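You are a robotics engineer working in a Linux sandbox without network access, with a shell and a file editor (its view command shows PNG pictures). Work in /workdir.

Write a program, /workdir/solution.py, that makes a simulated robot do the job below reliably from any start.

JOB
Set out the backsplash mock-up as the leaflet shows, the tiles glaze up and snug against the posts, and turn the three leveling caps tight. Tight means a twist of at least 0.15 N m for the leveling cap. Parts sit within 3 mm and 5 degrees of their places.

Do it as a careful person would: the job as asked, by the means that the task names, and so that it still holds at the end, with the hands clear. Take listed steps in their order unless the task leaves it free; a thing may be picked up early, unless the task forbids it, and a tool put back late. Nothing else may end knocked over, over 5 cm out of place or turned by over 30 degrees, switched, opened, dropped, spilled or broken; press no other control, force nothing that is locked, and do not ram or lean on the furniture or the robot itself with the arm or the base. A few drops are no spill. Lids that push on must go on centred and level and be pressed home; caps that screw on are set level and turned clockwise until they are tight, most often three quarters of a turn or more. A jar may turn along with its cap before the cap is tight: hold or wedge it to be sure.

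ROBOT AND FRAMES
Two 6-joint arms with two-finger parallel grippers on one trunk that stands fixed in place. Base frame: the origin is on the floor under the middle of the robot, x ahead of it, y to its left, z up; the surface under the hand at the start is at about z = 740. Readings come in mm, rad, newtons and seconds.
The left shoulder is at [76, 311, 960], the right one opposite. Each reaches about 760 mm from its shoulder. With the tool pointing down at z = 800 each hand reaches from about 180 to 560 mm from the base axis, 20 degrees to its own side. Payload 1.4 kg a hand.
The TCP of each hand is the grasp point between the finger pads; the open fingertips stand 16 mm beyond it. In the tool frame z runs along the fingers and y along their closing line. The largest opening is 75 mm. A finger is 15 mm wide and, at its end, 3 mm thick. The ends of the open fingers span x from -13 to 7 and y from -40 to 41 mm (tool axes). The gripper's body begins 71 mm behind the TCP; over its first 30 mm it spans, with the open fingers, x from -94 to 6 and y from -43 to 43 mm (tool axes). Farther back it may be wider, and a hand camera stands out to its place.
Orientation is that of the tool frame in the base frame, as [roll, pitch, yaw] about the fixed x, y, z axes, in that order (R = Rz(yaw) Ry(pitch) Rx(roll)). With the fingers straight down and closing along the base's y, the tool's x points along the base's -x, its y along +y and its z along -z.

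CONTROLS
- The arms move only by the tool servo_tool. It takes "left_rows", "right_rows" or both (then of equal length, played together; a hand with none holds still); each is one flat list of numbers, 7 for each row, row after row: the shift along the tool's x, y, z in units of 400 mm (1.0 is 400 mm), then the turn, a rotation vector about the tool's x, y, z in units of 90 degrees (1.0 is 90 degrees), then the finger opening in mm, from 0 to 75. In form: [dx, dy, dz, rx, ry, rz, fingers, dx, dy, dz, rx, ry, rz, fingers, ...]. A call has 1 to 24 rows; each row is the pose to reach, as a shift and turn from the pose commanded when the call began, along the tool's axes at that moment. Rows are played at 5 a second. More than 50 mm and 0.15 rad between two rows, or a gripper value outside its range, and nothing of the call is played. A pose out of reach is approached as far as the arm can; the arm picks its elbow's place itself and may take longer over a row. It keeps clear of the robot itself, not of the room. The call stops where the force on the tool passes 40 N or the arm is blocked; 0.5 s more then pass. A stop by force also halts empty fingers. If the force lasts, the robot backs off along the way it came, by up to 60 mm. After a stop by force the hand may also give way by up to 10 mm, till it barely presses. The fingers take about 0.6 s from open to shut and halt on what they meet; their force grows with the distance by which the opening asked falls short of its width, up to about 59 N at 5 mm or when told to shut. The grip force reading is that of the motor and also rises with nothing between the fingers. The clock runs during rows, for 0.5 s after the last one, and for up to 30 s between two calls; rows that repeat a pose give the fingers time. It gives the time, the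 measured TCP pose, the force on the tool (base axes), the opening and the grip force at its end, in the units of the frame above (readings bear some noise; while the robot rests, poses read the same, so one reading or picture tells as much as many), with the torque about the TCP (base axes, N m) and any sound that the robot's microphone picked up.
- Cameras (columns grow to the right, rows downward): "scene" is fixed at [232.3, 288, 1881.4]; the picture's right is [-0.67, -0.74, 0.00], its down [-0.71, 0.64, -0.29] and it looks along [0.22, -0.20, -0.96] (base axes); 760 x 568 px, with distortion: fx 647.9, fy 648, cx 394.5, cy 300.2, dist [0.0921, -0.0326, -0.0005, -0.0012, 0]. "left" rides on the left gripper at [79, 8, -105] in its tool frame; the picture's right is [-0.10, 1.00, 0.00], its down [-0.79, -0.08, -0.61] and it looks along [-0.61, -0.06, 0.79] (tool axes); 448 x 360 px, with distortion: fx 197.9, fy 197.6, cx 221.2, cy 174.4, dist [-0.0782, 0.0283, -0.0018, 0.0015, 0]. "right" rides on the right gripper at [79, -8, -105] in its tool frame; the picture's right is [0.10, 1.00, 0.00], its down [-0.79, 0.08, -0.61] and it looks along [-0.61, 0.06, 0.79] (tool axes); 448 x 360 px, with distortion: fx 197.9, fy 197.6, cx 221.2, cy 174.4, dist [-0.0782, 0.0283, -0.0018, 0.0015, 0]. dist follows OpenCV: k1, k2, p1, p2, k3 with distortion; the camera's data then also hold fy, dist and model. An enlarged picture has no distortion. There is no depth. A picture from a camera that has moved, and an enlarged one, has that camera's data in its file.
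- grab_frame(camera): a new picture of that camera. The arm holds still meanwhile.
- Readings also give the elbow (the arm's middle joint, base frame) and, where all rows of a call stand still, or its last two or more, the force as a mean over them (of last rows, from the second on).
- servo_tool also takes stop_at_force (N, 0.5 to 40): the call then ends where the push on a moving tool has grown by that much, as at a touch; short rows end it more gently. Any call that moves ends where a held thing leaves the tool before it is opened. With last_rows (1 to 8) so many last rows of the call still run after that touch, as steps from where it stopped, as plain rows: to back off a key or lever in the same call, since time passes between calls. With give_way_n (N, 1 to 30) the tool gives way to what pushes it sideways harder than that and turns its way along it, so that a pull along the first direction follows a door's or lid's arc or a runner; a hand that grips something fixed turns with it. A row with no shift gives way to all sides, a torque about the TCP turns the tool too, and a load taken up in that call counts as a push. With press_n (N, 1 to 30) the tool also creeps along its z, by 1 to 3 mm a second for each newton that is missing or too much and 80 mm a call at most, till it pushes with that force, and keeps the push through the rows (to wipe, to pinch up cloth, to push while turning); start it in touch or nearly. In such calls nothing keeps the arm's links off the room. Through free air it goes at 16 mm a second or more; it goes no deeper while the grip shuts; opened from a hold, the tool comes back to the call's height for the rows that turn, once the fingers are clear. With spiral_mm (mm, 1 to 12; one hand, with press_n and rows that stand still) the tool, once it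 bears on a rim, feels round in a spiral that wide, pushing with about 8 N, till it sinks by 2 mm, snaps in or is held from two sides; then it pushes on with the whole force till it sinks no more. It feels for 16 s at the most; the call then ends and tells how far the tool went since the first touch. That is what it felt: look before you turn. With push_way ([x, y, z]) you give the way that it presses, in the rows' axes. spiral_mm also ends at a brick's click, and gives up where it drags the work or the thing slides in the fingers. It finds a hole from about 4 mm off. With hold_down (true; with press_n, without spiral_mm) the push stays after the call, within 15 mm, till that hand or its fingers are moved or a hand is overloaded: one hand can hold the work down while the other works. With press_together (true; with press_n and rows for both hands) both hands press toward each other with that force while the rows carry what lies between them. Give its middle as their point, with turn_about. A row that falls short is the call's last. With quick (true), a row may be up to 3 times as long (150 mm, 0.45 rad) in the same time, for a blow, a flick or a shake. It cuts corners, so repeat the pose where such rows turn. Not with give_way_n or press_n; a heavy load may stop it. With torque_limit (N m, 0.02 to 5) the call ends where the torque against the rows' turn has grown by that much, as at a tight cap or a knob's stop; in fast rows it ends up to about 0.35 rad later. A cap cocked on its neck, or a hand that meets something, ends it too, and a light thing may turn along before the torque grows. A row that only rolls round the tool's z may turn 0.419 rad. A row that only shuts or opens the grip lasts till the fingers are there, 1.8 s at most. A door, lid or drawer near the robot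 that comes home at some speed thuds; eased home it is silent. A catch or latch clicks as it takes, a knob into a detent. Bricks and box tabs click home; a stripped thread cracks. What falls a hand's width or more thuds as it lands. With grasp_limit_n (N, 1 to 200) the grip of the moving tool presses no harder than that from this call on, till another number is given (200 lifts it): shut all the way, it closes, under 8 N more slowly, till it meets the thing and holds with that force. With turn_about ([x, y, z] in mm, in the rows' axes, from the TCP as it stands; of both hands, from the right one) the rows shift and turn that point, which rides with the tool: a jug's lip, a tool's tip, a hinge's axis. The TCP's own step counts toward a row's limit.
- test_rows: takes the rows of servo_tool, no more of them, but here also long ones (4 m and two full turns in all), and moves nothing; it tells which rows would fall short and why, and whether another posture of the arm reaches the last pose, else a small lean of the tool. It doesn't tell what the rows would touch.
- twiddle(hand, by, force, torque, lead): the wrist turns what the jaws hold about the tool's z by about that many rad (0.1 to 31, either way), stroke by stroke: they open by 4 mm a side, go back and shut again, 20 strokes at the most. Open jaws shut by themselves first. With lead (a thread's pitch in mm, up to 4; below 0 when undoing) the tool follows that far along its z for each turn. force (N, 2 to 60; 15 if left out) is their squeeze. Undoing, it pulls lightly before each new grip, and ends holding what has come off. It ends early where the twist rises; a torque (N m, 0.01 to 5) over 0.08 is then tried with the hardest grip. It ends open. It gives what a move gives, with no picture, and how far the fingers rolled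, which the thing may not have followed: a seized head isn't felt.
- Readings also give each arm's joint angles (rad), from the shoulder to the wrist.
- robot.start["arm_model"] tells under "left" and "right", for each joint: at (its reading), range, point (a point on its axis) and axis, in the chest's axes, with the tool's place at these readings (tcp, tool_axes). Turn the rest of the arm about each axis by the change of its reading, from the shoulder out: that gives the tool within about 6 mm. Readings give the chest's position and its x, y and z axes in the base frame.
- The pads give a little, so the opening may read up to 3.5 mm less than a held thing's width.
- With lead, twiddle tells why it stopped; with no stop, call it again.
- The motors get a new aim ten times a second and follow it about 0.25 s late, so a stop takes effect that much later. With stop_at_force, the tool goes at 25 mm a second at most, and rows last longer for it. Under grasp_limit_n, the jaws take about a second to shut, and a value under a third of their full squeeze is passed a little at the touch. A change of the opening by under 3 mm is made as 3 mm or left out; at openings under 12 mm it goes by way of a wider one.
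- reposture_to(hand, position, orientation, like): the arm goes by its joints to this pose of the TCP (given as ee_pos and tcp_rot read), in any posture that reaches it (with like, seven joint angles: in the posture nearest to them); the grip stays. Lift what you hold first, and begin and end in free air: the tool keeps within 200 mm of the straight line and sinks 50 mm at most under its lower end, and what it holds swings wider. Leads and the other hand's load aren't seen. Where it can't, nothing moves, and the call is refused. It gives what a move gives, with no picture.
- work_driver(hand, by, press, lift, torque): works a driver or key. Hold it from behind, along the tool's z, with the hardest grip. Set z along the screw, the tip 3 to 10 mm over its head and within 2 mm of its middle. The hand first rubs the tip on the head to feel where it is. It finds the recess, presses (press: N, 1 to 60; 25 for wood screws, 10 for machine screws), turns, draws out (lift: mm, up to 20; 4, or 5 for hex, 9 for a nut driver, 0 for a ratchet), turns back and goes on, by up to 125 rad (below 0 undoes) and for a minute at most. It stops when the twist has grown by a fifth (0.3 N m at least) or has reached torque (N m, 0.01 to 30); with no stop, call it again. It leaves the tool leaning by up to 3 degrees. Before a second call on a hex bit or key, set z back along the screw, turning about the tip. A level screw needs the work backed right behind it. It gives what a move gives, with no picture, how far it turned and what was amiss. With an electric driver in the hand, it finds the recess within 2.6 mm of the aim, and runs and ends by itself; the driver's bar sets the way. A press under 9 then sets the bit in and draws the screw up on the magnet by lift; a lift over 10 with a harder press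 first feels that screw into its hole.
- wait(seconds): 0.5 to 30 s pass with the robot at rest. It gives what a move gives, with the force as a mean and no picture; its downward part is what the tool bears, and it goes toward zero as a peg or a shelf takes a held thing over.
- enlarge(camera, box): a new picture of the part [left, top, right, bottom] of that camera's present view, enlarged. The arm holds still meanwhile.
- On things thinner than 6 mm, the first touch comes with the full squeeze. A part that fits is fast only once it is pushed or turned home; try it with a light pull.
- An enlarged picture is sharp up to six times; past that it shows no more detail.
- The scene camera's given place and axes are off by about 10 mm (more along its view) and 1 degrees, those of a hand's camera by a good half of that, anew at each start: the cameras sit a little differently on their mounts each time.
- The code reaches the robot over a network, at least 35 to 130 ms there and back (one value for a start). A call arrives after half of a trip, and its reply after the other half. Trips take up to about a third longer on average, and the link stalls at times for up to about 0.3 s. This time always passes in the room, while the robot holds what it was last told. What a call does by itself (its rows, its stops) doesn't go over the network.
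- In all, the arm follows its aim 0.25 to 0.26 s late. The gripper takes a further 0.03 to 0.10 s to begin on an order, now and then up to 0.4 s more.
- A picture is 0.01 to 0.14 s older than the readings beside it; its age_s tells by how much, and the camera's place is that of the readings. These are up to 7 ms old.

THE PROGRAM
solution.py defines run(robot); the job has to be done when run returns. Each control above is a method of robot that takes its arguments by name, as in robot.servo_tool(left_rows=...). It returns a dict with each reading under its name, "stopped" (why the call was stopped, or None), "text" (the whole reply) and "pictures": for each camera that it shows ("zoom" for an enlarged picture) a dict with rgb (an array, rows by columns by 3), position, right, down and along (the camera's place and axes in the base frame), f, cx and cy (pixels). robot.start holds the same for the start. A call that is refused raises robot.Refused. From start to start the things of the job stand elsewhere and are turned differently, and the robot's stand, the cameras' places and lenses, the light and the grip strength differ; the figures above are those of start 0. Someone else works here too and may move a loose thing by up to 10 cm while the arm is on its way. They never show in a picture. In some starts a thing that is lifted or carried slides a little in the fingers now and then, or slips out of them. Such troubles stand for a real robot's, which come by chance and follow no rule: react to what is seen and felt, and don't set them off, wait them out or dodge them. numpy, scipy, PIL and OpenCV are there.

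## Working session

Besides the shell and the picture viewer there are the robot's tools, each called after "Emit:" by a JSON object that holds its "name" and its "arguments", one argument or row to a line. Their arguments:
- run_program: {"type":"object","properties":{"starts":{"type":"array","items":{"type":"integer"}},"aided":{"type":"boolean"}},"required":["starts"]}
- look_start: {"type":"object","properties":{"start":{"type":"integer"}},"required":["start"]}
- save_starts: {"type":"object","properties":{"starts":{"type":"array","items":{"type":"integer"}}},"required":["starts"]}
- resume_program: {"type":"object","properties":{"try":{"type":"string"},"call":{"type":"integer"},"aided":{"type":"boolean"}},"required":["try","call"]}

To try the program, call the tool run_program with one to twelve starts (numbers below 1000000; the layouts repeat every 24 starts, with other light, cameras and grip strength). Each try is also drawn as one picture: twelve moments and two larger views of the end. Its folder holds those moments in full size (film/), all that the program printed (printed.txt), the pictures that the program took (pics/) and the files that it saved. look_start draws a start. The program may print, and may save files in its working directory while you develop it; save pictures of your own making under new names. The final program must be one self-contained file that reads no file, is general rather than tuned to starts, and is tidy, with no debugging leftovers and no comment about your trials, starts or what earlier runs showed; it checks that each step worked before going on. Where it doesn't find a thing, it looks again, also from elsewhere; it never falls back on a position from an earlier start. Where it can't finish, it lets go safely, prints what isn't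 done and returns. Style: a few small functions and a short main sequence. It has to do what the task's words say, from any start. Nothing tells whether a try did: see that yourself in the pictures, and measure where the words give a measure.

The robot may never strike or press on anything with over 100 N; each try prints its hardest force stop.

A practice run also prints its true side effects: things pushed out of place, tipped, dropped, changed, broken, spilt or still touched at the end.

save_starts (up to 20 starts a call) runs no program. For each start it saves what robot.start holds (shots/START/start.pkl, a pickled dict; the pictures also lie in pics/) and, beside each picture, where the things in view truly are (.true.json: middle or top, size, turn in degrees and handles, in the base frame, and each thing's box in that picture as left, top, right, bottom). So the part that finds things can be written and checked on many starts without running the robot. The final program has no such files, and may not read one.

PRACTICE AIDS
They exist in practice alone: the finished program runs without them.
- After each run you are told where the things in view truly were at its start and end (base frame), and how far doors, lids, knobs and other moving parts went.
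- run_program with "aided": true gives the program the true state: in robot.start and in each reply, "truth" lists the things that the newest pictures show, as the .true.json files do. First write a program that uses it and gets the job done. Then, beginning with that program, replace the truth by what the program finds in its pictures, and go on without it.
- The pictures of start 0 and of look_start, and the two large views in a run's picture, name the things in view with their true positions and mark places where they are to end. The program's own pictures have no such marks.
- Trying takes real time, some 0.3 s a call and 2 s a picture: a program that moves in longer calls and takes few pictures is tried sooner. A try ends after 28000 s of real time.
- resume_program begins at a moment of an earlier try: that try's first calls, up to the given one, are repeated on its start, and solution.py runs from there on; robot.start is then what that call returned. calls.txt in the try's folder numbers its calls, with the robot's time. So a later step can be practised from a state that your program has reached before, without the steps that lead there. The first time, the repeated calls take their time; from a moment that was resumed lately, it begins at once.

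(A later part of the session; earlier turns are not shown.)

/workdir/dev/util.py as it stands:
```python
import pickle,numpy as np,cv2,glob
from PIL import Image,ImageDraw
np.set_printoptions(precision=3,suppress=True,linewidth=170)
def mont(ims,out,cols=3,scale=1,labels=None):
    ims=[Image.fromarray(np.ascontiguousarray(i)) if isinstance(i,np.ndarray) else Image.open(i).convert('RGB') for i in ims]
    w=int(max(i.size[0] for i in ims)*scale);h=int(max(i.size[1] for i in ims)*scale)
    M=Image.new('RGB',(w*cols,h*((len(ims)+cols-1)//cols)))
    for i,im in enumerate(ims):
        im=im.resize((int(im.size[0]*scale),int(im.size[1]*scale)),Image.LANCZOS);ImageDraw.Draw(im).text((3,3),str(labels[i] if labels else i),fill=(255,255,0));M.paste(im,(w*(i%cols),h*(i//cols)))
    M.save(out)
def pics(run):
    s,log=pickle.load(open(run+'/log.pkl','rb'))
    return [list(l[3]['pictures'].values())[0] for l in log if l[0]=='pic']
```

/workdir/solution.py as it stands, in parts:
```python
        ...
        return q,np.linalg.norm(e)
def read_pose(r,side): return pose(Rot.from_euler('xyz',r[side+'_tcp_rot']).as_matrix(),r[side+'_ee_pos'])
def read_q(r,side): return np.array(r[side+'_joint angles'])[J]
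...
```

```bash
mkdir -p /workdir/dev/src; cd /workdir/dev; cat > src/10_geo.py <<'E'
"""Sets out the backsplash mock-up: two rows of tiles, spacers, edge trim and three leveling caps.

Lengths are in mm, poses are 4x4 matrices.  The hand cameras find the parts by colour and measure
them by fitting their edges.  Every such fit also refines a model of each arm's errors, so that
moves can be planned in the true frame of the table.
"""
import cv2
import numpy as np
from numpy.linalg import inv, norm
from scipy.ndimage import gaussian_filter1d
from scipy.spatial import ConvexHull
from scipy.spatial.transform import Rotation

DEG = np.pi / 180
X, Y, Z = 0, 1, 2


class Trouble(Exception):
    """A step did not work out."""


# ---------------------------------------------------------------- poses (all work on stacks)

def shift(x=0.0, y=0.0, z=0.0):
    place = np.stack(np.broadcast_arrays(x, y, z), -1)
    pose = np.tile(np.eye(4), place.shape[:-1] + (1, 1))
    pose[..., :3, 3] = place
    return pose


def turn(axis, angle):
    i, j = (axis + 1) % 3, (axis + 2) % 3
    pose = np.tile(np.eye(4), np.shape(angle) + (1, 1))
    pose[..., i, i] = pose[..., j, j] = np.cos(angle)
    pose[..., j, i], pose[..., i, j] = np.sin(angle), -np.sin(angle)
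    return pose


def to_pose(step):
    """The pose of a shift and a rotation vector."""
    step = np.array(step, float)
    pose = shift(step[..., 0], step[..., 1], step[..., 2])
    pose[..., :3, :3] = Rotation.from_rotvec(step[..., 3:].reshape(-1, 3)).as_matrix().reshape(pose[..., :3, :3].shape)
    return pose


def to_step(pose):
    spin = Rotation.from_matrix(pose[..., :3, :3].reshape(-1, 3, 3)).as_rotvec()
    return np.concatenate([pose[..., :3, 3], spin.reshape(pose.shape[:-2] + (3,))], -1)


def carry(pose, points):
    """Points given in the frame `pose`, in the outer frame."""
    return np.asarray(points, float) @ np.swapaxes(pose[..., :3, :3], -1, -2) + pose[..., None, :3, 3]


def yaw_of(pose):
    return np.arctan2(pose[..., 1, 0], pose[..., 0, 0])


def flat(pose, z):
    """The level pose at height z that is nearest to `pose`."""
    return shift(pose[..., 0, 3], pose[..., 1, 3], z) @ turn(Z, yaw_of(pose))


def between(start, end, count):
    """`count` poses along the straight way from start to end."""
    share = np.arange(1, count + 1)[:, None] / count
    return start @ to_pose(share * to_step(inv(start) @ end))


def grid(*axes):
    return [values.ravel() for values in np.meshgrid(*axes, indexing='ij')]


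DOWN = turn(Y, np.pi)

E
cat > src/20_shapes.py <<'E'

# ---------------------------------------------------------------- shapes

class Solid:
    """A convex body with its faces and edges."""

    def __init__(self, corners):
        self.corners = np.array(corners, float)
        hull = ConvexHull(self.corners)
        self.faces = np.unique(hull.equations.round(6), axis=0)
        edges = []
        for i, (triangle, neighbours) in enumerate(zip(hull.simplices, hull.neighbors)):
            for k, j in enumerate(neighbours):
                normals = hull.equations[[i, j], :3]
                if i < j and normals[0] @ normals[1] < 0.9999:
                    edges.append(np.vstack([self.corners[np.delete(triangle, k)], normals]))
        self.edges = np.array(edges)

    def depth(self, points):
        """How far inside the points lie; negative outside."""
        return -(points @ self.faces[:, :3].T + self.faces[:, 3]).max(-1)

    def hides(self, points, eye, margin):
        """Whether the solid, grown by the margin, is in the way from each point to the eye."""
        start = points @ self.faces[:, :3].T + self.faces[:, 3] - margin
        rate = (eye - points) @ self.faces[:, :3].T + 1e-9
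        cross = -start / rate
        return np.where(rate < 0, cross, 0).max(1).clip(0) < np.where(rate > 0, cross, 1).min(1)


def box(x, y, z):
    return Solid(np.transpose(grid(x, y, z)))


def lathe(rings, x=0.0, y=0.0, sides=16):
    """A round body from (radius, height) pairs."""
    angles = np.arange(sides) * 2 * np.pi / sides
    return Solid([(x + r * np.cos(a), y + r * np.sin(a), z) for r, z in rings for a in angles])


TABLE, BOARD_TOP, TILE_THICK = 740.0, 764.0, 10.0
POSTS, PINS, PIN_Y = (-104.0, 0.0, 104.0), (-165.0, 165.0), -60.0
POST_HEIGHT, PIN_HEIGHT = 34.0, 10.0

# The board's origin is the middle of its top; that of a part is the middle of its underside.
SHAPES = {
    'board': [box((-185, 185), (-80, 80), (-12, 0))]
    + [box((x - 11, x + 11), (-1.8, 1.8), (0, 9)) for x in POSTS]
    + [box((x - 1.8, x + 1.8), (1.8, 12), (0, 9)) for x in POSTS]
    + [lathe([(3.8, 12), (3.8, 32), (2.5, POST_HEIGHT)], x, sides=12) for x in POSTS]
    + [lathe([(3, 0), (3, 8.5), (1.8, PIN_HEIGHT)], x, PIN_Y, sides=12) for x in PINS],
    'teal tile': [box((-50, 50), (-25, 25), (0, TILE_THICK))],
    'cream tile': [box((-50, 50), (-25, 25), (0, TILE_THICK))],
    'half tile': [box((-24, 24), (-25, 25), (0, TILE_THICK))],
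    'trim': [box((-174, 174), (-7, 7), (0, 11))],
    'spacer': [box((-8, 8), (-1.5, 1.5), (0, 9)), box((-10, 10), (-10, 10), (9, 11.5)),
               box((-9, 9), (-6, 6), (11.5, 25))],
    'cap': [lathe([(18, 0), (18, 4), (14, 11)]), lathe([(13.5, 11), (13.5, 33), (11.5, 35)])],
    'block': [box((-45, 45), (2.5, 22), (0, 15)), box((-45, 45), (-22, -2.5), (0, 15))],
}
PRINTED_LINES = np.array([[(-172, 0, 0), (172, 0, 0)], [(-172, 52, 0), (172, 52, 0)],
                          [(-154, -46, 0), (-154, 66, 0)], [(154, -46, 0), (154, 66, 0)]], float)

# A finger's cross-sections: tool z, tool x of the back edge, thickness.  Its front edge is at x = 7.
FINGER = np.array([(16, -5, 2.5), (-11, -33, 7.0), (-40, -64, 16.0), (-58, -105, 23.0), (-70, -105, 23.0)])
FRONT, TIP = 7.0, 16.0
HAND_BODY = [box((-96, 7), (-48, 48), (-92, -66)), box((-95, -15), (-30, 30), (-150, -92))]
CAMERA_BODY = box((70, 103), (-22, 22), (-138, -105))


def finger_solids(opening):
    return [Solid([(x, side * (opening / 2 + y), z) for z, back, thick in FINGER[i:i + 2]
                   for x in (back, FRONT) for y in (0, thick)])
            for side in (-1, 1) for i in range(len(FINGER) - 1)]


def hand_points(opening):
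    """Points on the outside of the hand, in the tool frame."""
    points = [solid.corners for solid in HAND_BODY + [CAMERA_BODY]]
    for z in (16, 12, 7, 1, -6, -14, -24, -34, -46, -58):
        back, thick = (np.interp(-z, -FINGER[:, 0], column) for column in FINGER[:, 1:].T)
        across = np.linspace(back, FRONT, int((FRONT - back) / (6 if z > -20 else 14)) + 2)
        sides = np.outer((-1, 1), opening / 2 + np.array([0, thick])).ravel()
        points.append(np.transpose(grid(across, sides, [z])))
    return np.vstack(points)


class Thing:
    """A thing on the table, where it was last seen."""

    def __init__(self, kind, pose):
        self.kind, self.solids, self.pose = kind, SHAPES[kind], pose
        self.corners = np.vstack([solid.corners for solid in self.solids])
        self.reach = norm(self.corners, axis=1).max()
        self.target = None
        self.landmark = object()

    @property
    def place(self):
        return self.pose[:3, 3]

    def moved_to(self, pose):
        self.pose, self.landmark = pose, object()

    def gap(self, points):
        """The distance of each point from the thing, roughly, and at most 30 mm."""
        local = carry(inv(self.pose), points.reshape(-1, 3))
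        gaps = np.full(len(local), 30.0)
        for solid in self.solids:
            near = np.all((local > solid.corners.min(0) - 30) & (local < solid.corners.max(0) + 30), 1)
            gaps[near] = np.minimum(gaps[near], -solid.depth(local[near]))
        return gaps.reshape(points.shape[:-1])

E
cat > src/30_arm.py <<'E'

# ---------------------------------------------------------------- the arms

LINKS = [shift(), shift(x=20), shift(z=264), shift(245, 0, 60), shift(x=74), shift()]
AXES = (Z, Y, Y, Y, Z, X)
FLANGE = shift(166.2, 0, -44) @ turn(Y, 90 * DEG)
LOWEST = np.array([-2.4, -0.5, -1.15, -1.49, -1.49, -2.01])
HIGHEST = np.array([2.4, 1.9, 1.35, 1.49, 1.49, 2.01])
FRICTION = np.array([0.27, 0.85, 0.58, 0.47, 0.48, 0.48]) * DEG
MASSES = [(1, 1.0, (0, 0, 132)), (2, 1.0, (122, 0, 30)), (3, 0.5, (74, 0, 0)), (5, 1.0, (56, 0, -4))]

# An arm's errors: joint offsets, sag per N m, backlash, the stand's pose and the camera's mount.
OFFSET, SAG, BACKLASH, STAND, MOUNT = (slice(i, i + 6) for i in range(0, 30, 6))
USUAL_ERRORS = np.concatenate([np.zeros(6), np.array([0, 0.05, 0.1, 0.5, 0.5, 0.3]) * DEG,
                               np.array([0.16, 0.03, 0, 0, 0.1, 0.055]) * DEG, np.zeros(12)])
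ERROR_SPREAD = np.concatenate([np.array([2, 1, 1, 3, 2, 3]) * DEG, np.array([1e-3, 0.1, 0.15, 0.4, 0.4, 0.3]) * DEG,
                               np.array([0.06, 0.03, 0.03, 0.04, 0.06, 0.05]) * DEG,
                               [3, 3, 3, DEG, DEG, 0.01 * DEG], [7, 7, 7, 0.7 * DEG, 0.7 * DEG, 0.7 * DEG]])


def link_poses(q):
    poses = [np.eye(4)]
    for i, (link, axis) in enumerate(zip(LINKS, AXES)):
        poses.append(poses[-1] @ link @ turn(axis, q[..., i]))
    return poses[1:]


def gravity_torques(q):
    links = link_poses(q)
    torques = np.zeros(q.shape)
    for link, mass, centre in MASSES:
        for i in range(link + 1):
            lever = carry(links[link], [centre])[..., 0, :] - links[i][..., :3, 3]
            torques[..., i] += (np.cross(lever, (0, 0, -9.81e-3 * mass)) * links[i][..., :3, AXES[i]]).sum(-1)
    return torques


def joints_for(pose):
    """Inverse kinematics in the arm's own frame; a pose out of reach gives a straight elbow."""
    wrist = pose @ inv(FLANGE)
    swing = np.arctan2(wrist[..., 1, 3], wrist[..., 0, 3])
    wrist = turn(Z, -swing) @ wrist
    pitch = np.arctan2(-wrist[..., 2, 0], wrist[..., 0, 0])
    out, up = wrist[..., 0, 3] - 20 - 74 * np.cos(pitch), wrist[..., 2, 3] + 74 * np.sin(pitch)
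    upper, fore = 264, np.hypot(245, 60)
    bend = np.arccos(np.clip((out ** 2 + up ** 2 - upper ** 2 - fore ** 2) / (2 * upper * fore), -1, 1))
    shoulder = np.arctan2(out, up) - np.arctan2(fore * np.sin(bend), upper + fore * np.cos(bend))
    elbow = bend - np.arctan2(245, 60)
    return np.stack([swing, shoulder, elbow, pitch - shoulder - elbow, np.arcsin(wrist[..., 1, 0].clip(-1, 1)),
                     np.arctan2(-wrist[..., 1, 2], wrist[..., 1, 1])], -1)


def slack(q):
    """How far the joints are from their limits."""
    return np.minimum(q - LOWEST, HIGHEST - q).min(-1)


class Arm:
    """One arm: its readings, the model of its errors, and its moves."""

    def __init__(self, robot, side):
        self.robot, self.side = robot, side
        self.outward = 1 if side == 'left' else -1
        self.base = shift(60, 300 * self.outward, 960)
        self.lens = turn(Z, 5.6 * DEG * self.outward) @ shift(79.6, 0, -105) @ turn(Z, 90 * DEG) @ turn(X, -37.75 * DEG)
        self.errors = USUAL_ERRORS.copy()
        self.sense = np.zeros(6)
        self.opening = 75.0
        self.held = self.grasp = None
        self.read(robot.start)
        self.aim = self.q

    def read(self, reply):
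        pose = shift(*reply[self.side + '_ee_pos'])
        pose[:3, :3] = Rotation.from_euler('xyz', reply[self.side + '_tcp_rot']).as_matrix()
        self.q = joints_for(inv(self.base) @ pose)
        self.width = reply[self.side + '_width']
        self.reply = reply

    def true_pose(self, q, sense=0.0, errors=None):
        """Where the tool really is when the joints read q and last moved in the given sense."""
        errors = self.errors if errors is None else errors
        bent = q + errors[..., OFFSET] + errors[..., SAG] * gravity_torques(q) - errors[..., BACKLASH] * sense
        return self.base @ to_pose(errors[..., STAND]) @ link_poses(bent)[-1] @ FLANGE

    @property
    def pose(self):
        return self.true_pose(self.q, self.sense)

    @property
    def camera(self):
        """The camera's true pose in the tool frame."""
        return self.lens @ to_pose(self.errors[MOUNT])

    def joints(self, pose, sense=0.0):
        """The readings at which the tool is truly at `pose`."""
        bent = joints_for(inv(self.base @ to_pose(self.errors[STAND])) @ pose)
        return bent - self.errors[OFFSET] - self.errors[SAG] * gravity_torques(bent) + self.errors[BACKLASH] * sense

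    def play(self, aims, opening=None, **options):
        """Sends joint aims as rows; tells whether they were played to the end."""
        self.opening = self.opening if opening is None else opening
        aims = np.clip(aims, LOWEST - 0.03, HIGHEST + 0.03)
        for first in range(0, len(aims), 24):
            poses = link_poses(np.vstack([self.aim, aims[first:first + 24]]))[-1] @ FLANGE
            steps = to_step(inv(poses[0]) @ poses[1:]) / np.repeat([400, np.pi / 2], 3)
            rows = np.column_stack([steps, np.full(len(steps), self.opening)])
            self.read(self.robot.servo_tool(**{self.side + '_rows': rows.ravel().tolist()}, **options))
            self.aim = aims[first:first + 24][-1]
            if self.reply['stopped'] or 'out of reach' in self.reply['text']:
                self.aim = self.q
                return False
        return True

    def follow(self, path, opening=None, pace=1.0, rest=True):
        """Moves through joint positions, leading each joint by its friction."""
        path = np.vstack([self.aim, path])
        poses = link_poses(path)[-1] @ FLANGE
        steps = to_step(inv(poses[:-1]) @ poses[1:])
        rows = np.maximum(norm(steps[:, :3], axis=1) / 34, norm(steps[:, 3:], axis=1) / 0.10) / pace
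        time = np.append(0, np.cumsum(rows + 1e-9))
        ticks = np.linspace(0, time[-1], int(time[-1]) + 2)
        path = np.column_stack([np.interp(ticks, time, joint) for joint in path.T])
        senses = []
        for step in np.diff(path, axis=0):
            self.sense = np.clip(self.sense + step / (0.08 * DEG), -1, 1)
            senses.append(self.sense)
        aims = path[1:] + FRICTION * np.array(senses)
        return self.play(np.vstack([aims, aims[-1], aims[-1], path[-1]]) if rest else aims, opening)

E
cat > build.py <<'E'
import sys,glob
src=''.join(open(f).read() for f in sorted(glob.glob('/workdir/dev/src/*.py')))
for f in sys.argv[1:]: src+='\n\n'+open('/workdir/dev/'+f).read()
open('/workdir/solution.py','w').write(src.rstrip()+'\n')
E
cat > lib.py <<'E'
import glob,pickle,json,sys
from util import mont
for _f in sorted(glob.glob('/workdir/dev/src/*.py')): exec(compile(open(_f).read(),_f,'exec'))
np.set_printoptions(precision=2,suppress=True,linewidth=190)
class Fake:
    def __init__(s,start): s.start=start
E
cat > t1.py <<'E'
from lib import *
for k in (0,5,11):
    s=pickle.load(open(f'../shots/{k}/start.pkl','rb'))
    for side in('left','right'):
        A=Arm(Fake(s),side);c=s['pictures'][side]
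        M=A.base@link_poses(A.q)[-1]@FLANGE
        print(A.q,s[side+'_joint angles'],M[:3,3]-s[side+'_ee_pos'],(M@A.lens)[:3,3]-c['position'],(M@A.lens)[:3,2]-c['along'],(M@A.lens)[:3,0]-c['right'],np.degrees(A.joints(A.pose)-A.q),gravity_torques(A.q))
print(len(hand_points(60)))
E
python3 t1.py
```

```text
[0.61 0.09 0.12 1.35 0.01 0.6 ] [-0.607, 0.087, 0.0, 1.695, 1.353, 1.587, -0.606] [ 0. -0.  0.] [-0.33  0.85  0.65] [-0.  0. -0.] [-0.  0.  0.] [ 0.   -0.    0.    0.01 -0.   -0.  ] [ 0.    5.61  4.92 -0.02 -0.03 -0.  ]
[-0.55  0.08  0.17  1.32 -0.02 -0.54] [-0.545, 0.082, 0.0, 1.735, 1.319, 1.587, -0.538] [-0.  0. -0.] [-0.24  0.2  -0.54] [-0.  0. -0.] [-0. -0.  0.] [ 0.   -0.    0.    0.01  0.    0.  ] [ 0.    5.55  4.92 -0.02  0.03  0.  ]
[-0.58  0.34 -0.07  1.3   0.   -0.57] [0.576, 0.337, 0.0, 1.499, 1.299, 1.576, 0.574] [ 0.  0. -0.] [0.57 0.6  0.58] [ 0. -0.  0.] [ 0. -0. -0.] [ 0.   -0.    0.    0.01  0.    0.  ] [ 0.    7.49  4.92 -0.02  0.02  0.  ]
[ 0.33  0.31 -0.03  1.29  0.01  0.33] [0.333, 0.309, 0.0, 1.538, 1.292, 1.562, 0.33] [-0. -0. -0.] [ 0.09  0.3  -0.27] [ 0. -0.  0.] [ 0.  0. -0.] [ 0.   -0.    0.    0.01 -0.   -0.  ] [ 0.    7.28  4.91 -0.03 -0.02 -0.  ]
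[-0.55  0.28 -0.    1.28 -0.01 -0.54] [0.552, 0.283, 0.0, 1.571, 1.283, 1.562, 0.545] [-0.  0. -0.] [-2.66  0.99  4.43] [0. 0. 0.] [-0.  0.  0.] [ 0.   -0.    0.    0.01  0.    0.  ] [ 0.    7.09  4.91 -0.03  0.02  0.  ]
[-0.64  0.07  0.07  1.42 -0.01 -0.63] [-0.639, 0.07, 0.0, 1.644, 1.421, 1.58, -0.634] [-0. -0. -0.] [ 0.25  0.3  -0.51] [ 0. -0.  0.] [-0. -0. -0.] [ 0.   -0.    0.    0.01  0.    0.  ] [ 0.    5.45  4.9  -0.02  0.03  0.  ]
280
```

```bash
cd /workdir/dev; cat > src/40_vision.py <<'E'

# ---------------------------------------------------------------- pictures and edge fitting

PICTURE = np.array([448, 360])


class View:
    """A picture from a hand camera, enlarged round a point if one is given."""

    def __init__(self, arm, point=None, zoom=1.0):
        self.arm, self.q, self.sense, self.width = arm, arm.q, arm.sense, arm.width
        half = PICTURE / zoom / 2
        middle = half
        if point is not None:
            x, y, z = carry(inv(self.pose), [point])[0]
            camera = arm.robot.start['pictures'][arm.side]
            middle = np.array([camera['cx'], camera['cy']]) + camera['f'] * np.array([x, y]) / max(z, 1)
        middle = np.clip(middle, half, PICTURE - half)
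        crop = np.append(middle - half, middle + half).round().astype(int).tolist()
        picture = arm.robot.enlarge(camera=arm.side, box=crop)['pictures']['zoom']
        self.rgb = picture['rgb'].astype(np.float32)
        self.f, self.centre = picture['f'], np.array([picture['cx'], picture['cy']])

    @property
    def tool(self):
        return self.arm.true_pose(self.q, self.sense)

    @property
    def pose(self):
        return self.tool @ self.arm.camera

    def pixels(self, points):
        """Where points given in the camera's frame show."""
        return self.centre + self.f * points[..., :2] / np.maximum(points[..., 2:], 1)

    def shows(self, points, others=(), margin=2.0):
        """Which points given in the camera's frame are in the picture with nothing in front."""
        pixels = self.pixels(points)
        seen = np.all((pixels > 3) & (pixels < PICTURE - 4), 1) & (points[:, 2] > 20)
        starts = points * (1 - 4 / norm(points, axis=1, keepdims=True))
        screens = [(self.arm.camera, finger_solids(self.width) + HAND_BODY, margin)] if margin else []
        screens += [(inv(thing.pose) @ self.pose, thing.solids, 1.0) for thing in others]
        for camera, solids, grown in screens:
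            for solid in solids:
                seen[seen] = ~solid.hides(carry(camera, starts[seen]), camera[:3, 3], grown)
        return seen


def sample_lines(ends, spacing):
    """Points along lines, the direction at each, and the number of its line."""
    way = ends[:, 1] - ends[:, 0]
    counts = np.ceil(norm(way, axis=1) / spacing).astype(int)
    line = np.repeat(np.arange(len(ends)), counts)
    share = np.concatenate([(np.arange(count) + 0.5) / count for count in counts])
    return ends[line, 0] + share[:, None] * way[line], way[line] / norm(way[line], axis=1, keepdims=True), line


def outline(solids, eye, spacing):
    """Points on the silhouette of solids, with directions that have the inside on their left."""
    found = []
    for solid in solids:
        facing = ((eye - solid.edges[:, :1]) * solid.edges[:, 2:]).sum(2) > 0
        rim = solid.edges[facing[:, 0] != facing[:, 1]]
        points, ways, _ = sample_lines(rim[:, :2], spacing)
        ways *= np.sign((np.cross(ways, points - eye) * (solid.corners.mean(0) - points)).sum(1))[:, None]
        free = np.ones(len(points), bool)
        for other in solids:
            if other is not solid:
                free &= ~other.hides(2 * points - eye, eye, 0.2)
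        found.append(np.hstack([points, ways])[free])
    return np.hsplit(np.vstack(found), 2)


def trace_edges(view, image, points, ways, radius, thin):
    """Looks across each expected edge, or thin dark line, for the real one."""
    pixels = view.pixels(points)
    along = view.pixels(points + 0.2 * ways) - pixels
    along /= norm(along, axis=1, keepdims=True) + 1e-9
    inward = np.column_stack([along[:, 1], -along[:, 0]])
    step = max(0.25, radius / 16)
    offsets = np.arange(-radius - 12 * step, radius + 12.5 * step, step)
    profile = 0
    for aside in (-1.5, 0, 1.5):
        spots = ((pixels + aside * along)[:, None] + offsets[:, None] * inward[:, None]).astype(np.float32)
        profile = profile + cv2.remap(image, spots, None, cv2.INTER_CUBIC, borderMode=cv2.BORDER_REPLICATE) / 3
    response = np.where(thin[:, None], 40 * gaussian_filter1d(profile, 3.5, order=2), 10 * gaussian_filter1d(profile, 3.5, order=1))
    peak = (response * np.exp(-0.5 * (offsets / radius) ** 2))[:, 12:-12].argmax(1) + 12
    rows = np.arange(len(peak))
    for _ in range(3):
        peak += np.sign(response[rows, peak + 1] - response[rows, peak - 1]).astype(int) * (
            np.maximum(response[rows, peak + 1], response[rows, peak - 1]) > response[rows, peak])
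    before, strength, after = (response[rows, peak + k] for k in (-1, 0, 1))
    bend = np.minimum(before - 2 * strength + after, -1e-9)
    found = offsets[peak] + step * np.clip((before - after) / (2 * bend), -1, 1)
    return pixels + found[:, None] * inward, inward, strength


def pixel_rates(view, points, normals, pivot):
    """How fast points move along image normals when they shift and turn with `pivot`."""
    pull = np.column_stack([normals, -(normals * points[:, :2]).sum(1) / points[:, 2]]) * view.f / points[:, 2:]
    return np.hstack([pull @ pivot[:3, :3], np.cross(points - pivot[:3, 3], pull) @ pivot[:3, :3]])


FOCUS = shift(z=130)


class Fit:
    """The pose in which a shape's outline matches a picture best.

    `spread` tells how far the guess may be off, as shifts and turns in the frame `pivot`.
    """

    def __init__(self, view, kind, guess, spread, pivot=None, others=(), search=6.0):
        self.view = view
        tint, solids = LOOKS[kind] if kind in LOOKS else (FINGER_TINT, fingertips(view.width))
        image = np.log(view.rgb + 10) @ np.float32(tint)
        camera = view.pose
        pivot = inv(camera) @ (flat(guess, guess[2, 3]) if pivot is None else pivot)
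        lever = inv(pivot) @ inv(camera) @ guess
        step, self.seen, self.score = np.zeros(6), pivot @ lever, 0.0
        scale = view.f / max(abs(self.seen[2, 3] if kind != 'board' else norm(inv(self.seen)[2, 3]) * 1.2), 60)
        finest = max(1.5, 0.7 * scale)
        radii = [r for r in search * scale * 0.6 ** np.arange(8) if r > finest] + [finest, finest]
        for radius in radii:
            points, ways = outline(solids, inv(self.seen)[:3, 3], max(0.7, 3.5 / scale))
            thin = np.zeros(len(points), bool)
            if kind == 'board' and radius < 7 * scale:
                marks = sample_lines(PRINTED_LINES, 3.5 / scale)
                points, ways = np.vstack([points, marks[0]]), np.vstack([ways, marks[1]])
                thin = np.append(thin, np.ones(len(marks[0]), bool))
            keep = view.shows(carry(self.seen, points), others, 0 if kind == 'fingers' else 2.0 + 0.3 * radius / scale)
            if keep.sum() < 12:
                return
            points, ways, thin = points[keep], ways[keep], thin[keep]
            goals, normals, strength = trace_edges(view, image, carry(self.seen, points), ways @ self.seen[:3, :3].T, radius, thin)
            trust = np.clip(strength / np.where(thin, 0.04, 0.12), 0, 1) ** 2 * np.where(thin | (kind != 'board'), 1, 0.3)
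            for k in range(6):
                placed = carry(self.seen, points)
                miss = ((goals - view.pixels(placed)) * normals).sum(1)
                sigma = max(0.3 * finest, 0.5 * radius * 0.75 ** k)
                weight = trust / (1 + (miss / sigma) ** 2 / 2) ** 2 / sigma ** 2 / 4
                rates = pixel_rates(view, placed, normals, pivot @ shift(*step[:3]))
                stiffness = np.diag(1 / np.square(spread))
                step += np.linalg.solve(rates.T * weight @ rates + stiffness, rates.T @ (weight * miss) - stiffness @ step)
                self.seen = pivot @ to_pose(step) @ lever
        rates = pixel_rates(view, placed, normals, FOCUS)
        self.information = rates.T * weight @ rates
        self.hits = (np.abs(miss) < finest) & (strength > np.where(thin, 0.015, 0.05))
        self.score = self.hits.mean()
        self.points, self.goals, self.miss, self.strength, self.thin = points, goals, miss, strength, thin

    @property
    def pose(self):
        return self.view.pose @ self.seen


def face(x, y, z):
    return box((-x, x), (-y, y), (z - 0.05, z))


def fingertips(opening):
    return finger_solids(opening)[::len(FINGER) - 1]


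# How each thing stands out: a mix of log red, green and blue that is high inside, and its outline.
FINGER_TINT = (-0.3, -0.4, -0.3)
LOOKS = {
    'board': ((0, 0.3, 0.7), [face(185, 80, 0)]),
    'teal tile': ((-1, 0.5, 0.5), SHAPES['teal tile']),
    'cream tile': ((0.5, 0.5, 0), [face(49.6, 24.6, 9.8)]),
    'half tile': ((0.5, 0.5, 0), [face(23.6, 24.6, 9.8)]),
    'trim': ((0, 0.3, 0.7), [face(174, 7, 11)]),
    'spacer': ((0, 1, -1), SHAPES['spacer']),
    'cap': ((1, -1, 0), SHAPES['cap']),
}


# ---------------------------------------------------------------- calibration

class Calibration:
    """Fits the errors of both arms to all sightings of things that lay still."""

    def __init__(self, arms):
        self.arms, self.sightings, self.landmarks = arms, [], {}

    def add(self, fit, landmark, height=None, depth_doubt=0.4):
        doubt = np.diag(np.square([0.4, 0.4, depth_doubt, 0.003, 0.003, 0.003]))
        doubt *= 0.05 if landmark is None else 1
        weight = np.linalg.cholesky(inv(inv(fit.information + 1e-4 * np.eye(6)) + doubt)).T
        view = fit.view
        self.sightings.append((view.arm, landmark, view.q, view.sense, fit.seen, weight))
        if landmark is not None:
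            self.landmarks.setdefault(landmark, flat(fit.pose, height))

    def misfit(self, arm, sightings, nudge):
        """The weighted misfit of an arm's sightings, with its errors and the landmarks nudged."""
        _, landmarks, q, sense, seen, weight = (np.array(column) for column in zip(*sightings))
        errors = arm.errors + nudge[:, None, :-3]
        places = np.array([self.landmarks.get(landmark, np.eye(4)) for landmark in landmarks])
        places = places @ (shift(nudge[:, -3], nudge[:, -2]) @ turn(Z, nudge[:, -1]))[:, None]
        places = inv(arm.true_pose(q, sense, errors)) @ places
        places[:, np.equal(landmarks, None)] = np.eye(4)
        off = inv(arm.lens @ to_pose(errors[..., MOUNT]) @ FOCUS) @ places @ inv(seen) @ FOCUS
        return np.einsum('nij,pnj->pni', weight, to_step(off))

    def solve(self, rounds=2):
        count = len(USUAL_ERRORS)
        first = {landmark: 2 * count + 3 * i for i, landmark in enumerate(self.landmarks)}
        nudge = np.vstack([np.zeros(count + 3), 1e-5 * np.eye(count + 3)])
        for _ in range(rounds):
            stiffness = np.concatenate([ERROR_SPREAD, ERROR_SPREAD, np.full(3 * len(first), 100)]) ** -2.0
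            normal = np.diag(stiffness)
            push = stiffness * np.concatenate([USUAL_ERRORS - arm.errors for arm in self.arms] + [np.zeros(3 * len(first))])
            for number, arm in enumerate(self.arms):
                sightings = [sighting for sighting in self.sightings if sighting[0] is arm]
                misfit = self.misfit(arm, sightings, nudge) if sightings else None
                for i, (_, landmark, *_) in enumerate(sightings):
                    free = np.arange(count) + number * count
                    free = free if landmark is None else np.append(free, first[landmark] + np.arange(3))
                    miss, rates = misfit[0, i], (misfit[1:len(free) + 1, i] - misfit[0, i]) / 1e-5
                    weight = 1 / (1 + miss @ miss / 25)
                    normal[np.ix_(free, free)] += weight * rates @ rates.T
                    push[free] -= weight * rates @ miss
            change = np.linalg.solve(normal, push)
            for number, arm in enumerate(self.arms):
                arm.errors = arm.errors + change[number * count:(number + 1) * count]
            for landmark, i in first.items():
                self.landmarks[landmark] = self.landmarks[landmark] @ shift(*change[i:i + 2]) @ turn(Z, change[i + 2])

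E
cat > src/45_moves.py <<'E'

# ---------------------------------------------------------------- moving about

CLEAR_HEIGHT, CLEAR_OF_LEAFLET = 812.0, 715.0
PARKED = np.array([0.9, -0.2, 0.23, 1.3, 0, 0])
SWEET_RAY = np.array([0, -0.34, 0.94])


def outer_points(arm):
    """Points of the hand and of what it holds, in the tool frame."""
    points = hand_points(arm.opening)
    return points if arm.held is None else np.vstack([points, carry(arm.grasp, arm.held.corners)])


def straight(arm, start, end):
    """The joint positions along a straight way of the tool."""
    return arm.joints(between(start, end, int(norm(end[:3, 3] - start[:3, 3]) / 10) + 3))


def travel(arm, q, opening=None):
    """Rises clear of everything, swings over and comes down at the joint position q."""
    points = outer_points(arm)
    poses = arm.true_pose(np.linspace(arm.q, q, 20))
    placed = carry(poses, points)
    rise = np.maximum(CLEAR_HEIGHT - placed[..., 2].min(1), 0)
    back = np.maximum(placed[..., 0].max(1) - max(CLEAR_OF_LEAFLET, placed[[0, -1], :, 0].max()), 0)
    over = shift(-back, 0, rise) @ poses
    path = np.vstack([straight(arm, poses[0], over[0]), arm.joints(over), straight(arm, over[-1], poses[-1])])
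    return arm.follow(np.clip(path, LOWEST, HIGHEST), opening)


def park(arm):
    travel(arm, PARKED * (arm.outward, 1, 1, 1, 1, 1))


def viewpoints(arm, point, lean, roll, spin, distance):
    """Joint positions from which the camera has the point just above the fingertips, and which of them will do."""
    away = np.asarray(point) - arm.base[:3, 3]
    tool = turn(Z, np.arctan2(away[1], away[0])) @ turn(Y, -lean * DEG) @ turn(X, roll * DEG) @ turn(Z, spin * DEG) @ DOWN
    tool[..., :3, 3] = point - carry(tool @ arm.camera, [SWEET_RAY * distance])[..., 0, :]
    q = arm.joints(tool)
    placed = carry(tool, outer_points(arm))
    return q, (slack(q) > 0) & (placed[..., 2].min(-1) > CLEAR_HEIGHT - 6) & (placed[..., 0].max(-1) < CLEAR_OF_LEAFLET)

E
cat > p1.py <<'E'
import pickle
LOG=[]
def snap(arm,tag,point=None,zoom=1):
    v=View(arm,point,zoom);LOG.append(dict(tag=tag,side=arm.side,q=v.q,sense=v.sense,width=v.width,rgb=v.rgb.astype(np.uint8),f=v.f,centre=v.centre,aim=arm.aim,reply={k:x for k,x in arm.reply.items() if k.startswith(arm.side) or k=='time'}))
def run(robot):
    arms=[Arm(robot,s) for s in('left','right')]
    T={(t['name'],tuple(t['centre'])):t for t in robot.start['truth']};T=list(T.values())
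    b=[t for t in T if 'board' in t['name']][0];B=shift(*b['centre'][:2],764)@turn(Z,b['yaw']*DEG)
    for arm in arms: park(arm)
    for arm in arms:
        o=arm.outward
        for az in(42,21,0,-21,-42):
            p=arm.base[:3,3]*(1,1,0)+(440*np.cos(az*DEG),440*np.sin(az*DEG)*o,740)
            q,ok=viewpoints(arm,p,np.arange(0,40,5.),15*o,-90*o,330);travel(arm,q[ok.argmax()]);snap(arm,('survey',az,ok.argmax(),ok.any()))
        x0=np.clip(carry(inv(B),[arm.base[:3,3]])[0,0],-60,60)
        for i,(lean,roll,spin,d,dx) in enumerate([(5,0,0,260,0),(35,0,0,230,50),(-10,0,0,190,-50),(30,0,60,220,0),(0,0,95,190,50),(10,-25,80,200,-50),(15,-25,0,210,0),(15,25,0,210,50),(10,25,-80,200,-50),(0,0,-95,190,0),(30,0,-60,220,50)]):
            p=carry(B,[(x0+dx,0,0)])[0]
            q,ok=viewpoints(arm,p,lean+np.arange(0,60,4.),roll,spin,d)
            if ok.any():
                travel(arm,q[ok.argmax()]);snap(arm,('cal',i,ok.argmax()))
        q,ok=viewpoints(arm,carry(B,[(x0,-40,0)])[0],np.arange(0,60,4.),0,0,170);travel(arm,q[ok.argmax()])
        for w in(40,14,75):
            arm.play([arm.aim]*4,w);snap(arm,('fingers',w),carry(arm.pose,[(0,0,0)])[0],2.5)
        for t in T:
            if 'board' in t['name']:continue
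            p=np.array(t['centre'],float);d=[norm(p[:2]-a.base[:2,3]) for a in arms]
            if arms[int(np.argmin(d))] is not arm:continue
            for spin in(0,70*o):
                q,ok=viewpoints(arm,p,np.arange(0,60,4.),0,spin,200)
                if ok.any():
                    travel(arm,q[ok.argmax()]);snap(arm,('part',t,1));snap(arm,('part',t,2),p,4 if t['size'][0]<40 else 2)
        park(arm)
    print(len(LOG),arm.reply['time'])
    pickle.dump((robot.start,LOG),open('log.pkl','wb'))
E
python3 build.py p1.py; python3 - <<'E'
import sys;sys.path.insert(0,'/workdir/dev')
from lib import *
s=pickle.load(open('/workdir/shots/0/start.pkl','rb'))
for side in('left','right'):
  arm=Arm(Fake(s),side);o=arm.outward
  p=arm.base[:3,3]*(1,1,0)+(440,0,740)
  for roll in(15,-15):
    q,ok=viewpoints(arm,p,np.arange(0,40,5.),roll*o,-90*o,330);C=arm.true_pose(q[ok.argmax()])@arm.camera;print(ok,q[ok.argmax()],C[:3,3],C[:3,2])
E
```

```text
[False  True  True  True  True  True  True  True] [-0.28  0.62 -0.38  1.3   0.28  1.28] [ 481.1   316.03 1068.94] [ 0.02 -0.38 -0.92]
[False  True  True  True  True  True  True  True] [ 0.18  0.56 -0.33  1.29 -0.27  1.76] [ 485.63  478.53 1016.99] [-0.01 -0.79 -0.61]
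[False  True  True  True  True  True  True  True] [ 0.28  0.62 -0.38  1.3  -0.28 -1.28] [ 481.1  -316.03 1068.94] [ 0.02  0.38 -0.92]
[False  True  True  True  True  True  True  True] [-0.18  0.56 -0.33  1.29  0.27 -1.76] [ 485.63 -478.53 1016.99] [-0.01  0.79 -0.61]
```

Emit:
{"name": "run_program", "arguments": {
  "starts": [0,3,4,5,9,10],
  "aided": true
}}

```text
start 0: the program ran to its end; ended at 217 s after 146 calls; force stops 0; side effects: none; picture: runs/009_start0/film.png
truly, at the start (base frame, mm): tile mock-up board middle [477.0, 31.0, 769.0], turned -95.0 degrees; cream half tile middle [697.0, -362.0, 745.0], turned -111.0 degrees; teal subway tile middle [284.0, 285.0, 745.0], turned -13.0 degrees; teal subway tile middle [610.0, 473.0, 745.0], turned -100.0 degrees; cream half tile middle [477.0, -342.0, 745.0], turned -80.0 degrees; teal subway tile middle [642.0, 271.0, 745.0], turned 9.0 degrees; cream subway tile middle [499.0, 312.0, 745.0], turned -57.0 degrees; teal subway tile middle [496.0, 516.0, 745.0], turned -154.0 degrees; joint spacer middle [687.0, -270.0, 752.0], turned -119.0 degrees; joint spacer middle [308.0, -391.0, 752.0], turned 157.0 degrees; edge trim middle [307.0, -77.0, 745.0], turned -102.0 degrees; leveling cap middle [391.0, -272.0, 757.0], turned 101.0 degrees; leveling cap middle [388.0, -363.0, 757.0], turned 162.0 degrees; leveling cap middle [407.0, -437.0, 757.0], turned -70.0 degrees
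truly, at the end (base frame, mm): tile mock-up board middle [477.0, 31.0, 769.0], turned -95.0 degrees; cream half tile middle [697.0, -362.0, 745.0], turned -111.0 degrees; teal subway tile middle [284.0, 285.0, 745.0], turned -13.0 degrees; teal subway tile middle [610.0, 473.0, 745.0], turned -100.0 degrees; cream half tile middle [477.0, -342.0, 745.0], turned -80.0 degrees; teal subway tile middle [642.0, 271.0, 745.0], turned 9.0 degrees; cream subway tile middle [499.0, 312.0, 745.0], turned -57.0 degrees; teal subway tile middle [496.0, 516.0, 745.0], turned -154.0 degrees; joint spacer middle [687.0, -270.0, 752.0], turned -119.0 degrees; joint spacer middle [308.0, -391.0, 752.0], turned 157.0 degrees; edge trim middle [307.0, -77.0, 745.0], turned -102.0 degrees; leveling cap middle [391.0, -272.0, 757.0], turned 101.0 degrees; leveling cap middle [388.0, -363.0, 757.0], turned 162.0 degrees; leveling cap middle [407.0, -437.0, 757.0], turned -70.0 degrees
80 216.9

start 3: the program ran to its end; ended at 202 s after 135 calls; force stops 0; side effects: none; picture: runs/009_start3/film.png
truly, at the start (base frame, mm): tile mock-up board middle [425.0, -186.0, 769.0], turned 16.0 degrees; cream half tile middle [732.0, -585.0, 745.0], turned 57.0 degrees; teal subway tile middle [346.0, 7.0, 745.0], turned -175.0 degrees; teal subway tile middle [618.0, 244.0, 745.0], turned 87.0 degrees; cream half tile middle [542.0, -626.0, 745.0], turned -133.0 degrees; teal subway tile middle [693.0, 39.0, 745.0], turned 28.0 degrees; cream subway tile middle [520.0, 47.0, 745.0], turned -85.0 degrees; teal subway tile middle [500.0, 254.0, 745.0], turned -144.0 degrees; joint spacer middle [382.0, -364.0, 752.0], turned -115.0 degrees; joint spacer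 middle [506.0, -367.0, 752.0], turned 67.0 degrees; edge trim middle [713.0, -209.0, 745.0], turned 86.0 degrees; leveling cap middle [263.0, -405.0, 757.0], turned 106.0 degrees; leveling cap middle [327.0, -387.0, 757.0], turned 153.0 degrees; leveling cap middle [388.0, -415.0, 757.0], turned -15.0 degrees
truly, at the end (base frame, mm): tile mock-up board middle [425.0, -186.0, 769.0], turned 16.0 degrees; cream half tile middle [732.0, -585.0, 745.0], turned 57.0 degrees; teal subway tile middle [346.0, 7.0, 745.0], turned -175.0 degrees; teal subway tile middle [618.0, 244.0, 745.0], turned 87.0 degrees; cream half tile middle [542.0, -626.0, 745.0], turned -133.0 degrees; teal subway tile middle [693.0, 39.0, 745.0], turned 28.0 degrees; cream subway tile middle [520.0, 47.0, 745.0], turned -85.0 degrees; teal subway tile middle [500.0, 254.0, 745.0], turned -144.0 degrees; joint spacer middle [382.0, -364.0, 752.0], turned -115.0 degrees; joint spacer middle [506.0, -367.0, 752.0], turned 67.0 degrees; edge trim middle [713.0, -209.0, 745.0], turned 86.0 degrees; leveling cap middle [263.0, -405.0, 757.0], turned 106.0 degrees; leveling cap middle [327.0, -387.0, 757.0], turned 153.0 degrees; leveling cap middle [388.0, -415.0, 757.0], turned -15.0 degrees
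74 202.2

start 4: the program ran to its end; ended at 204 s after 144 calls; force stops 0; side effects: none; picture: runs/009_start4/film.png
truly, at the start (base frame, mm): tile mock-up board middle [489.0, -131.0, 769.0], turned -94.0 degrees; cream half tile middle [625.0, -418.0, 745.0], turned 7.0 degrees; teal subway tile middle [318.0, 44.0, 745.0], turned -92.0 degrees; teal subway tile middle [532.0, 404.0, 745.0], turned -107.0 degrees; cream half tile middle [513.0, -560.0, 745.0], turned -31.0 degrees; teal subway tile middle [647.0, 248.0, 745.0], turned 6.0 degrees; cream subway tile middle [440.0, 139.0, 745.0], turned 83.0 degrees; teal subway tile middle [308.0, 255.0, 745.0], turned -90.0 degrees; joint spacer middle [665.0, -502.0, 752.0], turned -22.0 degrees; joint spacer middle [439.0, -376.0, 749.0], turned -169.0 degrees; edge trim middle [688.0, -291.0, 745.0], turned -86.0 degrees; leveling cap middle [263.0, -218.0, 757.0], turned 99.0 degrees; leveling cap middle [440.0, -468.0, 757.0], turned 47.0 degrees; leveling cap middle [388.0, -564.0, 757.0], turned -13.0 degrees
truly, at the end (base frame, mm): tile mock-up board middle [489.0, -131.0, 769.0], turned -94.0 degrees; cream half tile middle [625.0, -418.0, 745.0], turned 7.0 degrees; teal subway tile middle [318.0, 44.0, 745.0], turned -92.0 degrees; teal subway tile middle [532.0, 404.0, 745.0], turned -107.0 degrees; cream half tile middle [513.0, -560.0, 745.0], turned -31.0 degrees; teal subway tile middle [647.0, 248.0, 745.0], turned 6.0 degrees; cream subway tile middle [440.0, 139.0, 745.0], turned 83.0 degrees; teal subway tile middle [308.0, 255.0, 745.0], turned -90.0 degrees; joint spacer middle [665.0, -502.0, 752.0], turned -22.0 degrees; joint spacer middle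 [439.0, -376.0, 749.0], turned -169.0 degrees; edge trim middle [688.0, -291.0, 745.0], turned -86.0 degrees; leveling cap middle [263.0, -218.0, 757.0], turned 99.0 degrees; leveling cap middle [440.0, -468.0, 757.0], turned 47.0 degrees; leveling cap middle [388.0, -564.0, 757.0], turned -13.0 degrees
80 204.1

start 5: the program ran to its end; ended at 229 s after 154 calls; force stops 0; side effects: none; picture: runs/009_start5/film.png
truly, at the start (base frame, mm): tile mock-up board middle [474.0, -83.0, 769.0], turned -88.0 degrees; cream half tile middle [629.0, -455.0, 745.0], turned -82.0 degrees; teal subway tile middle [263.0, 140.0, 745.0], turned -10.0 degrees; teal subway tile middle [379.0, 369.0, 745.0], turned -96.0 degrees; cream half tile middle [426.0, -478.0, 745.0], turned 171.0 degrees; teal subway tile middle [617.0, 221.0, 745.0], turned 89.0 degrees; cream subway tile middle [516.0, 201.0, 745.0], turned -143.0 degrees; teal subway tile middle [347.0, 231.0, 745.0], turned 157.0 degrees; joint spacer middle [400.0, -556.0, 752.0], turned 64.0 degrees; joint spacer middle [516.0, -436.0, 752.0], turned -85.0 degrees; edge trim middle [611.0, -67.0, 745.0], turned -82.0 degrees; leveling cap middle [410.0, -310.0, 757.0], turned -162.0 degrees; leveling cap middle [283.0, -268.0, 757.0], turned -22.0 degrees; leveling cap middle [423.0, -400.0, 757.0], turned -11.0 degrees
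truly, at the end (base frame, mm): tile mock-up board middle [474.0, -83.0, 769.0], turned -88.0 degrees; cream half tile middle [629.0, -455.0, 745.0], turned -82.0 degrees; teal subway tile middle [263.0, 140.0, 745.0], turned -10.0 degrees; teal subway tile middle [379.0, 369.0, 745.0], turned -96.0 degrees; cream half tile middle [426.0, -478.0, 745.0], turned 171.0 degrees; teal subway tile middle [617.0, 221.0, 745.0], turned 89.0 degrees; cream subway tile middle [516.0, 201.0, 745.0], turned -143.0 degrees; teal subway tile middle [347.0, 231.0, 745.0], turned 157.0 degrees; joint spacer middle [400.0, -556.0, 752.0], turned 64.0 degrees; joint spacer middle [516.0, -436.0, 752.0], turned -85.0 degrees; edge trim middle [611.0, -67.0, 745.0], turned -82.0 degrees; leveling cap middle [410.0, -310.0, 757.0], turned -162.0 degrees; leveling cap middle [283.0, -268.0, 757.0], turned -22.0 degrees; leveling cap middle [423.0, -400.0, 757.0], turned -11.0 degrees
86 229.2

start 9: the program ran to its end; ended at 198 s after 138 calls; force stops 0; side effects: none; picture: runs/009_start9/film.png
truly, at the start (base frame, mm): tile mock-up board middle [538.0, 36.0, 769.0], turned -91.0 degrees; cream half tile middle [645.0, -331.0, 745.0], turned 34.0 degrees; teal subway tile middle [365.0, 175.0, 745.0], turned -126.0 degrees; teal subway tile middle [605.0, 514.0, 745.0], turned -76.0 degrees; cream half tile middle [512.0, -328.0, 745.0], turned -71.0 degrees; teal subway tile middle [730.0, 336.0, 745.0], turned -28.0 degrees; cream subway tile middle [457.0, 299.0, 745.0], turned -79.0 degrees; teal subway tile middle [293.0, 352.0, 745.0], turned -33.0 degrees; joint spacer middle [425.0, -70.0, 752.0], turned 92.0 degrees; joint spacer middle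 [472.0, -417.0, 752.0], turned 127.0 degrees; edge trim middle [693.0, -2.0, 745.0], turned -88.0 degrees; leveling cap middle [352.0, -126.0, 757.0], turned -142.0 degrees; leveling cap middle [432.0, -211.0, 757.0], turned 88.0 degrees; leveling cap middle [397.0, -378.0, 757.0], turned 32.0 degrees
truly, at the end (base frame, mm): tile mock-up board middle [538.0, 36.0, 769.0], turned -91.0 degrees; cream half tile middle [645.0, -331.0, 745.0], turned 34.0 degrees; teal subway tile middle [365.0, 175.0, 745.0], turned -126.0 degrees; teal subway tile middle [605.0, 514.0, 745.0], turned -76.0 degrees; cream half tile middle [512.0, -328.0, 745.0], turned -71.0 degrees; teal subway tile middle [730.0, 336.0, 745.0], turned -28.0 degrees; cream subway tile middle [457.0, 299.0, 745.0], turned -79.0 degrees; teal subway tile middle [293.0, 352.0, 745.0], turned -33.0 degrees; joint spacer middle [425.0, -70.0, 752.0], turned 92.0 degrees; joint spacer middle [472.0, -417.0, 752.0], turned 127.0 degrees; edge trim middle [693.0, -2.0, 745.0], turned -88.0 degrees; leveling cap middle [352.0, -126.0, 757.0], turned -142.0 degrees; leveling cap middle [432.0, -211.0, 757.0], turned 88.0 degrees; leveling cap middle [397.0, -378.0, 757.0], turned 32.0 degrees
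76 197.5

start 10: the program ran to its end; ended at 221 s after 149 calls; force stops 0; side effects: none; picture: runs/009_start10/film.png
truly, at the start (base frame, mm): tile mock-up board middle [490.0, 67.0, 769.0], turned -86.0 degrees; cream half tile middle [558.0, -303.0, 745.0], turned -12.0 degrees; teal subway tile middle [263.0, 313.0, 745.0], turned 67.0 degrees; teal subway tile middle [531.0, 530.0, 745.0], turned 90.0 degrees; cream half tile middle [459.0, -288.0, 745.0], turned -105.0 degrees; teal subway tile middle [640.0, 420.0, 745.0], turned 48.0 degrees; cream subway tile middle [467.0, 392.0, 745.0], turned -73.0 degrees; teal subway tile middle [242.0, 531.0, 745.0], turned -76.0 degrees; joint spacer middle [262.0, -175.0, 752.0], turned 74.0 degrees; joint spacer middle [721.0, -322.0, 752.0], turned 0.0 degrees; edge trim middle [632.0, 18.0, 745.0], turned -84.0 degrees; leveling cap middle [335.0, -44.0, 757.0], turned -132.0 degrees; leveling cap middle [385.0, -198.0, 757.0], turned 158.0 degrees; leveling cap middle [347.0, -313.0, 757.0], turned -55.0 degrees
truly, at the end (base frame, mm): tile mock-up board middle [490.0, 67.0, 769.0], turned -86.0 degrees; cream half tile middle [558.0, -303.0, 745.0], turned -12.0 degrees; teal subway tile middle [263.0, 313.0, 745.0], turned 67.0 degrees; teal subway tile middle [531.0, 530.0, 745.0], turned 90.0 degrees; cream half tile middle [459.0, -288.0, 745.0], turned -105.0 degrees; teal subway tile middle [640.0, 420.0, 745.0], turned 48.0 degrees; cream subway tile middle [467.0, 392.0, 745.0], turned -73.0 degrees; teal subway tile middle [242.0, 531.0, 745.0], turned -76.0 degrees; joint spacer middle [262.0, -175.0, 752.0], turned 74.0 degrees; joint spacer middle [721.0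, -322.0, 752.0], turned 0.0 degrees; edge trim middle [632.0, 18.0, 745.0], turned -84.0 degrees; leveling cap middle [335.0, -44.0, 757.0], turned -132.0 degrees; leveling cap middle [385.0, -198.0, 757.0], turned 158.0 degrees; leveling cap middle [347.0, -313.0, 757.0], turned -55.0 degrees
82 220.7
```

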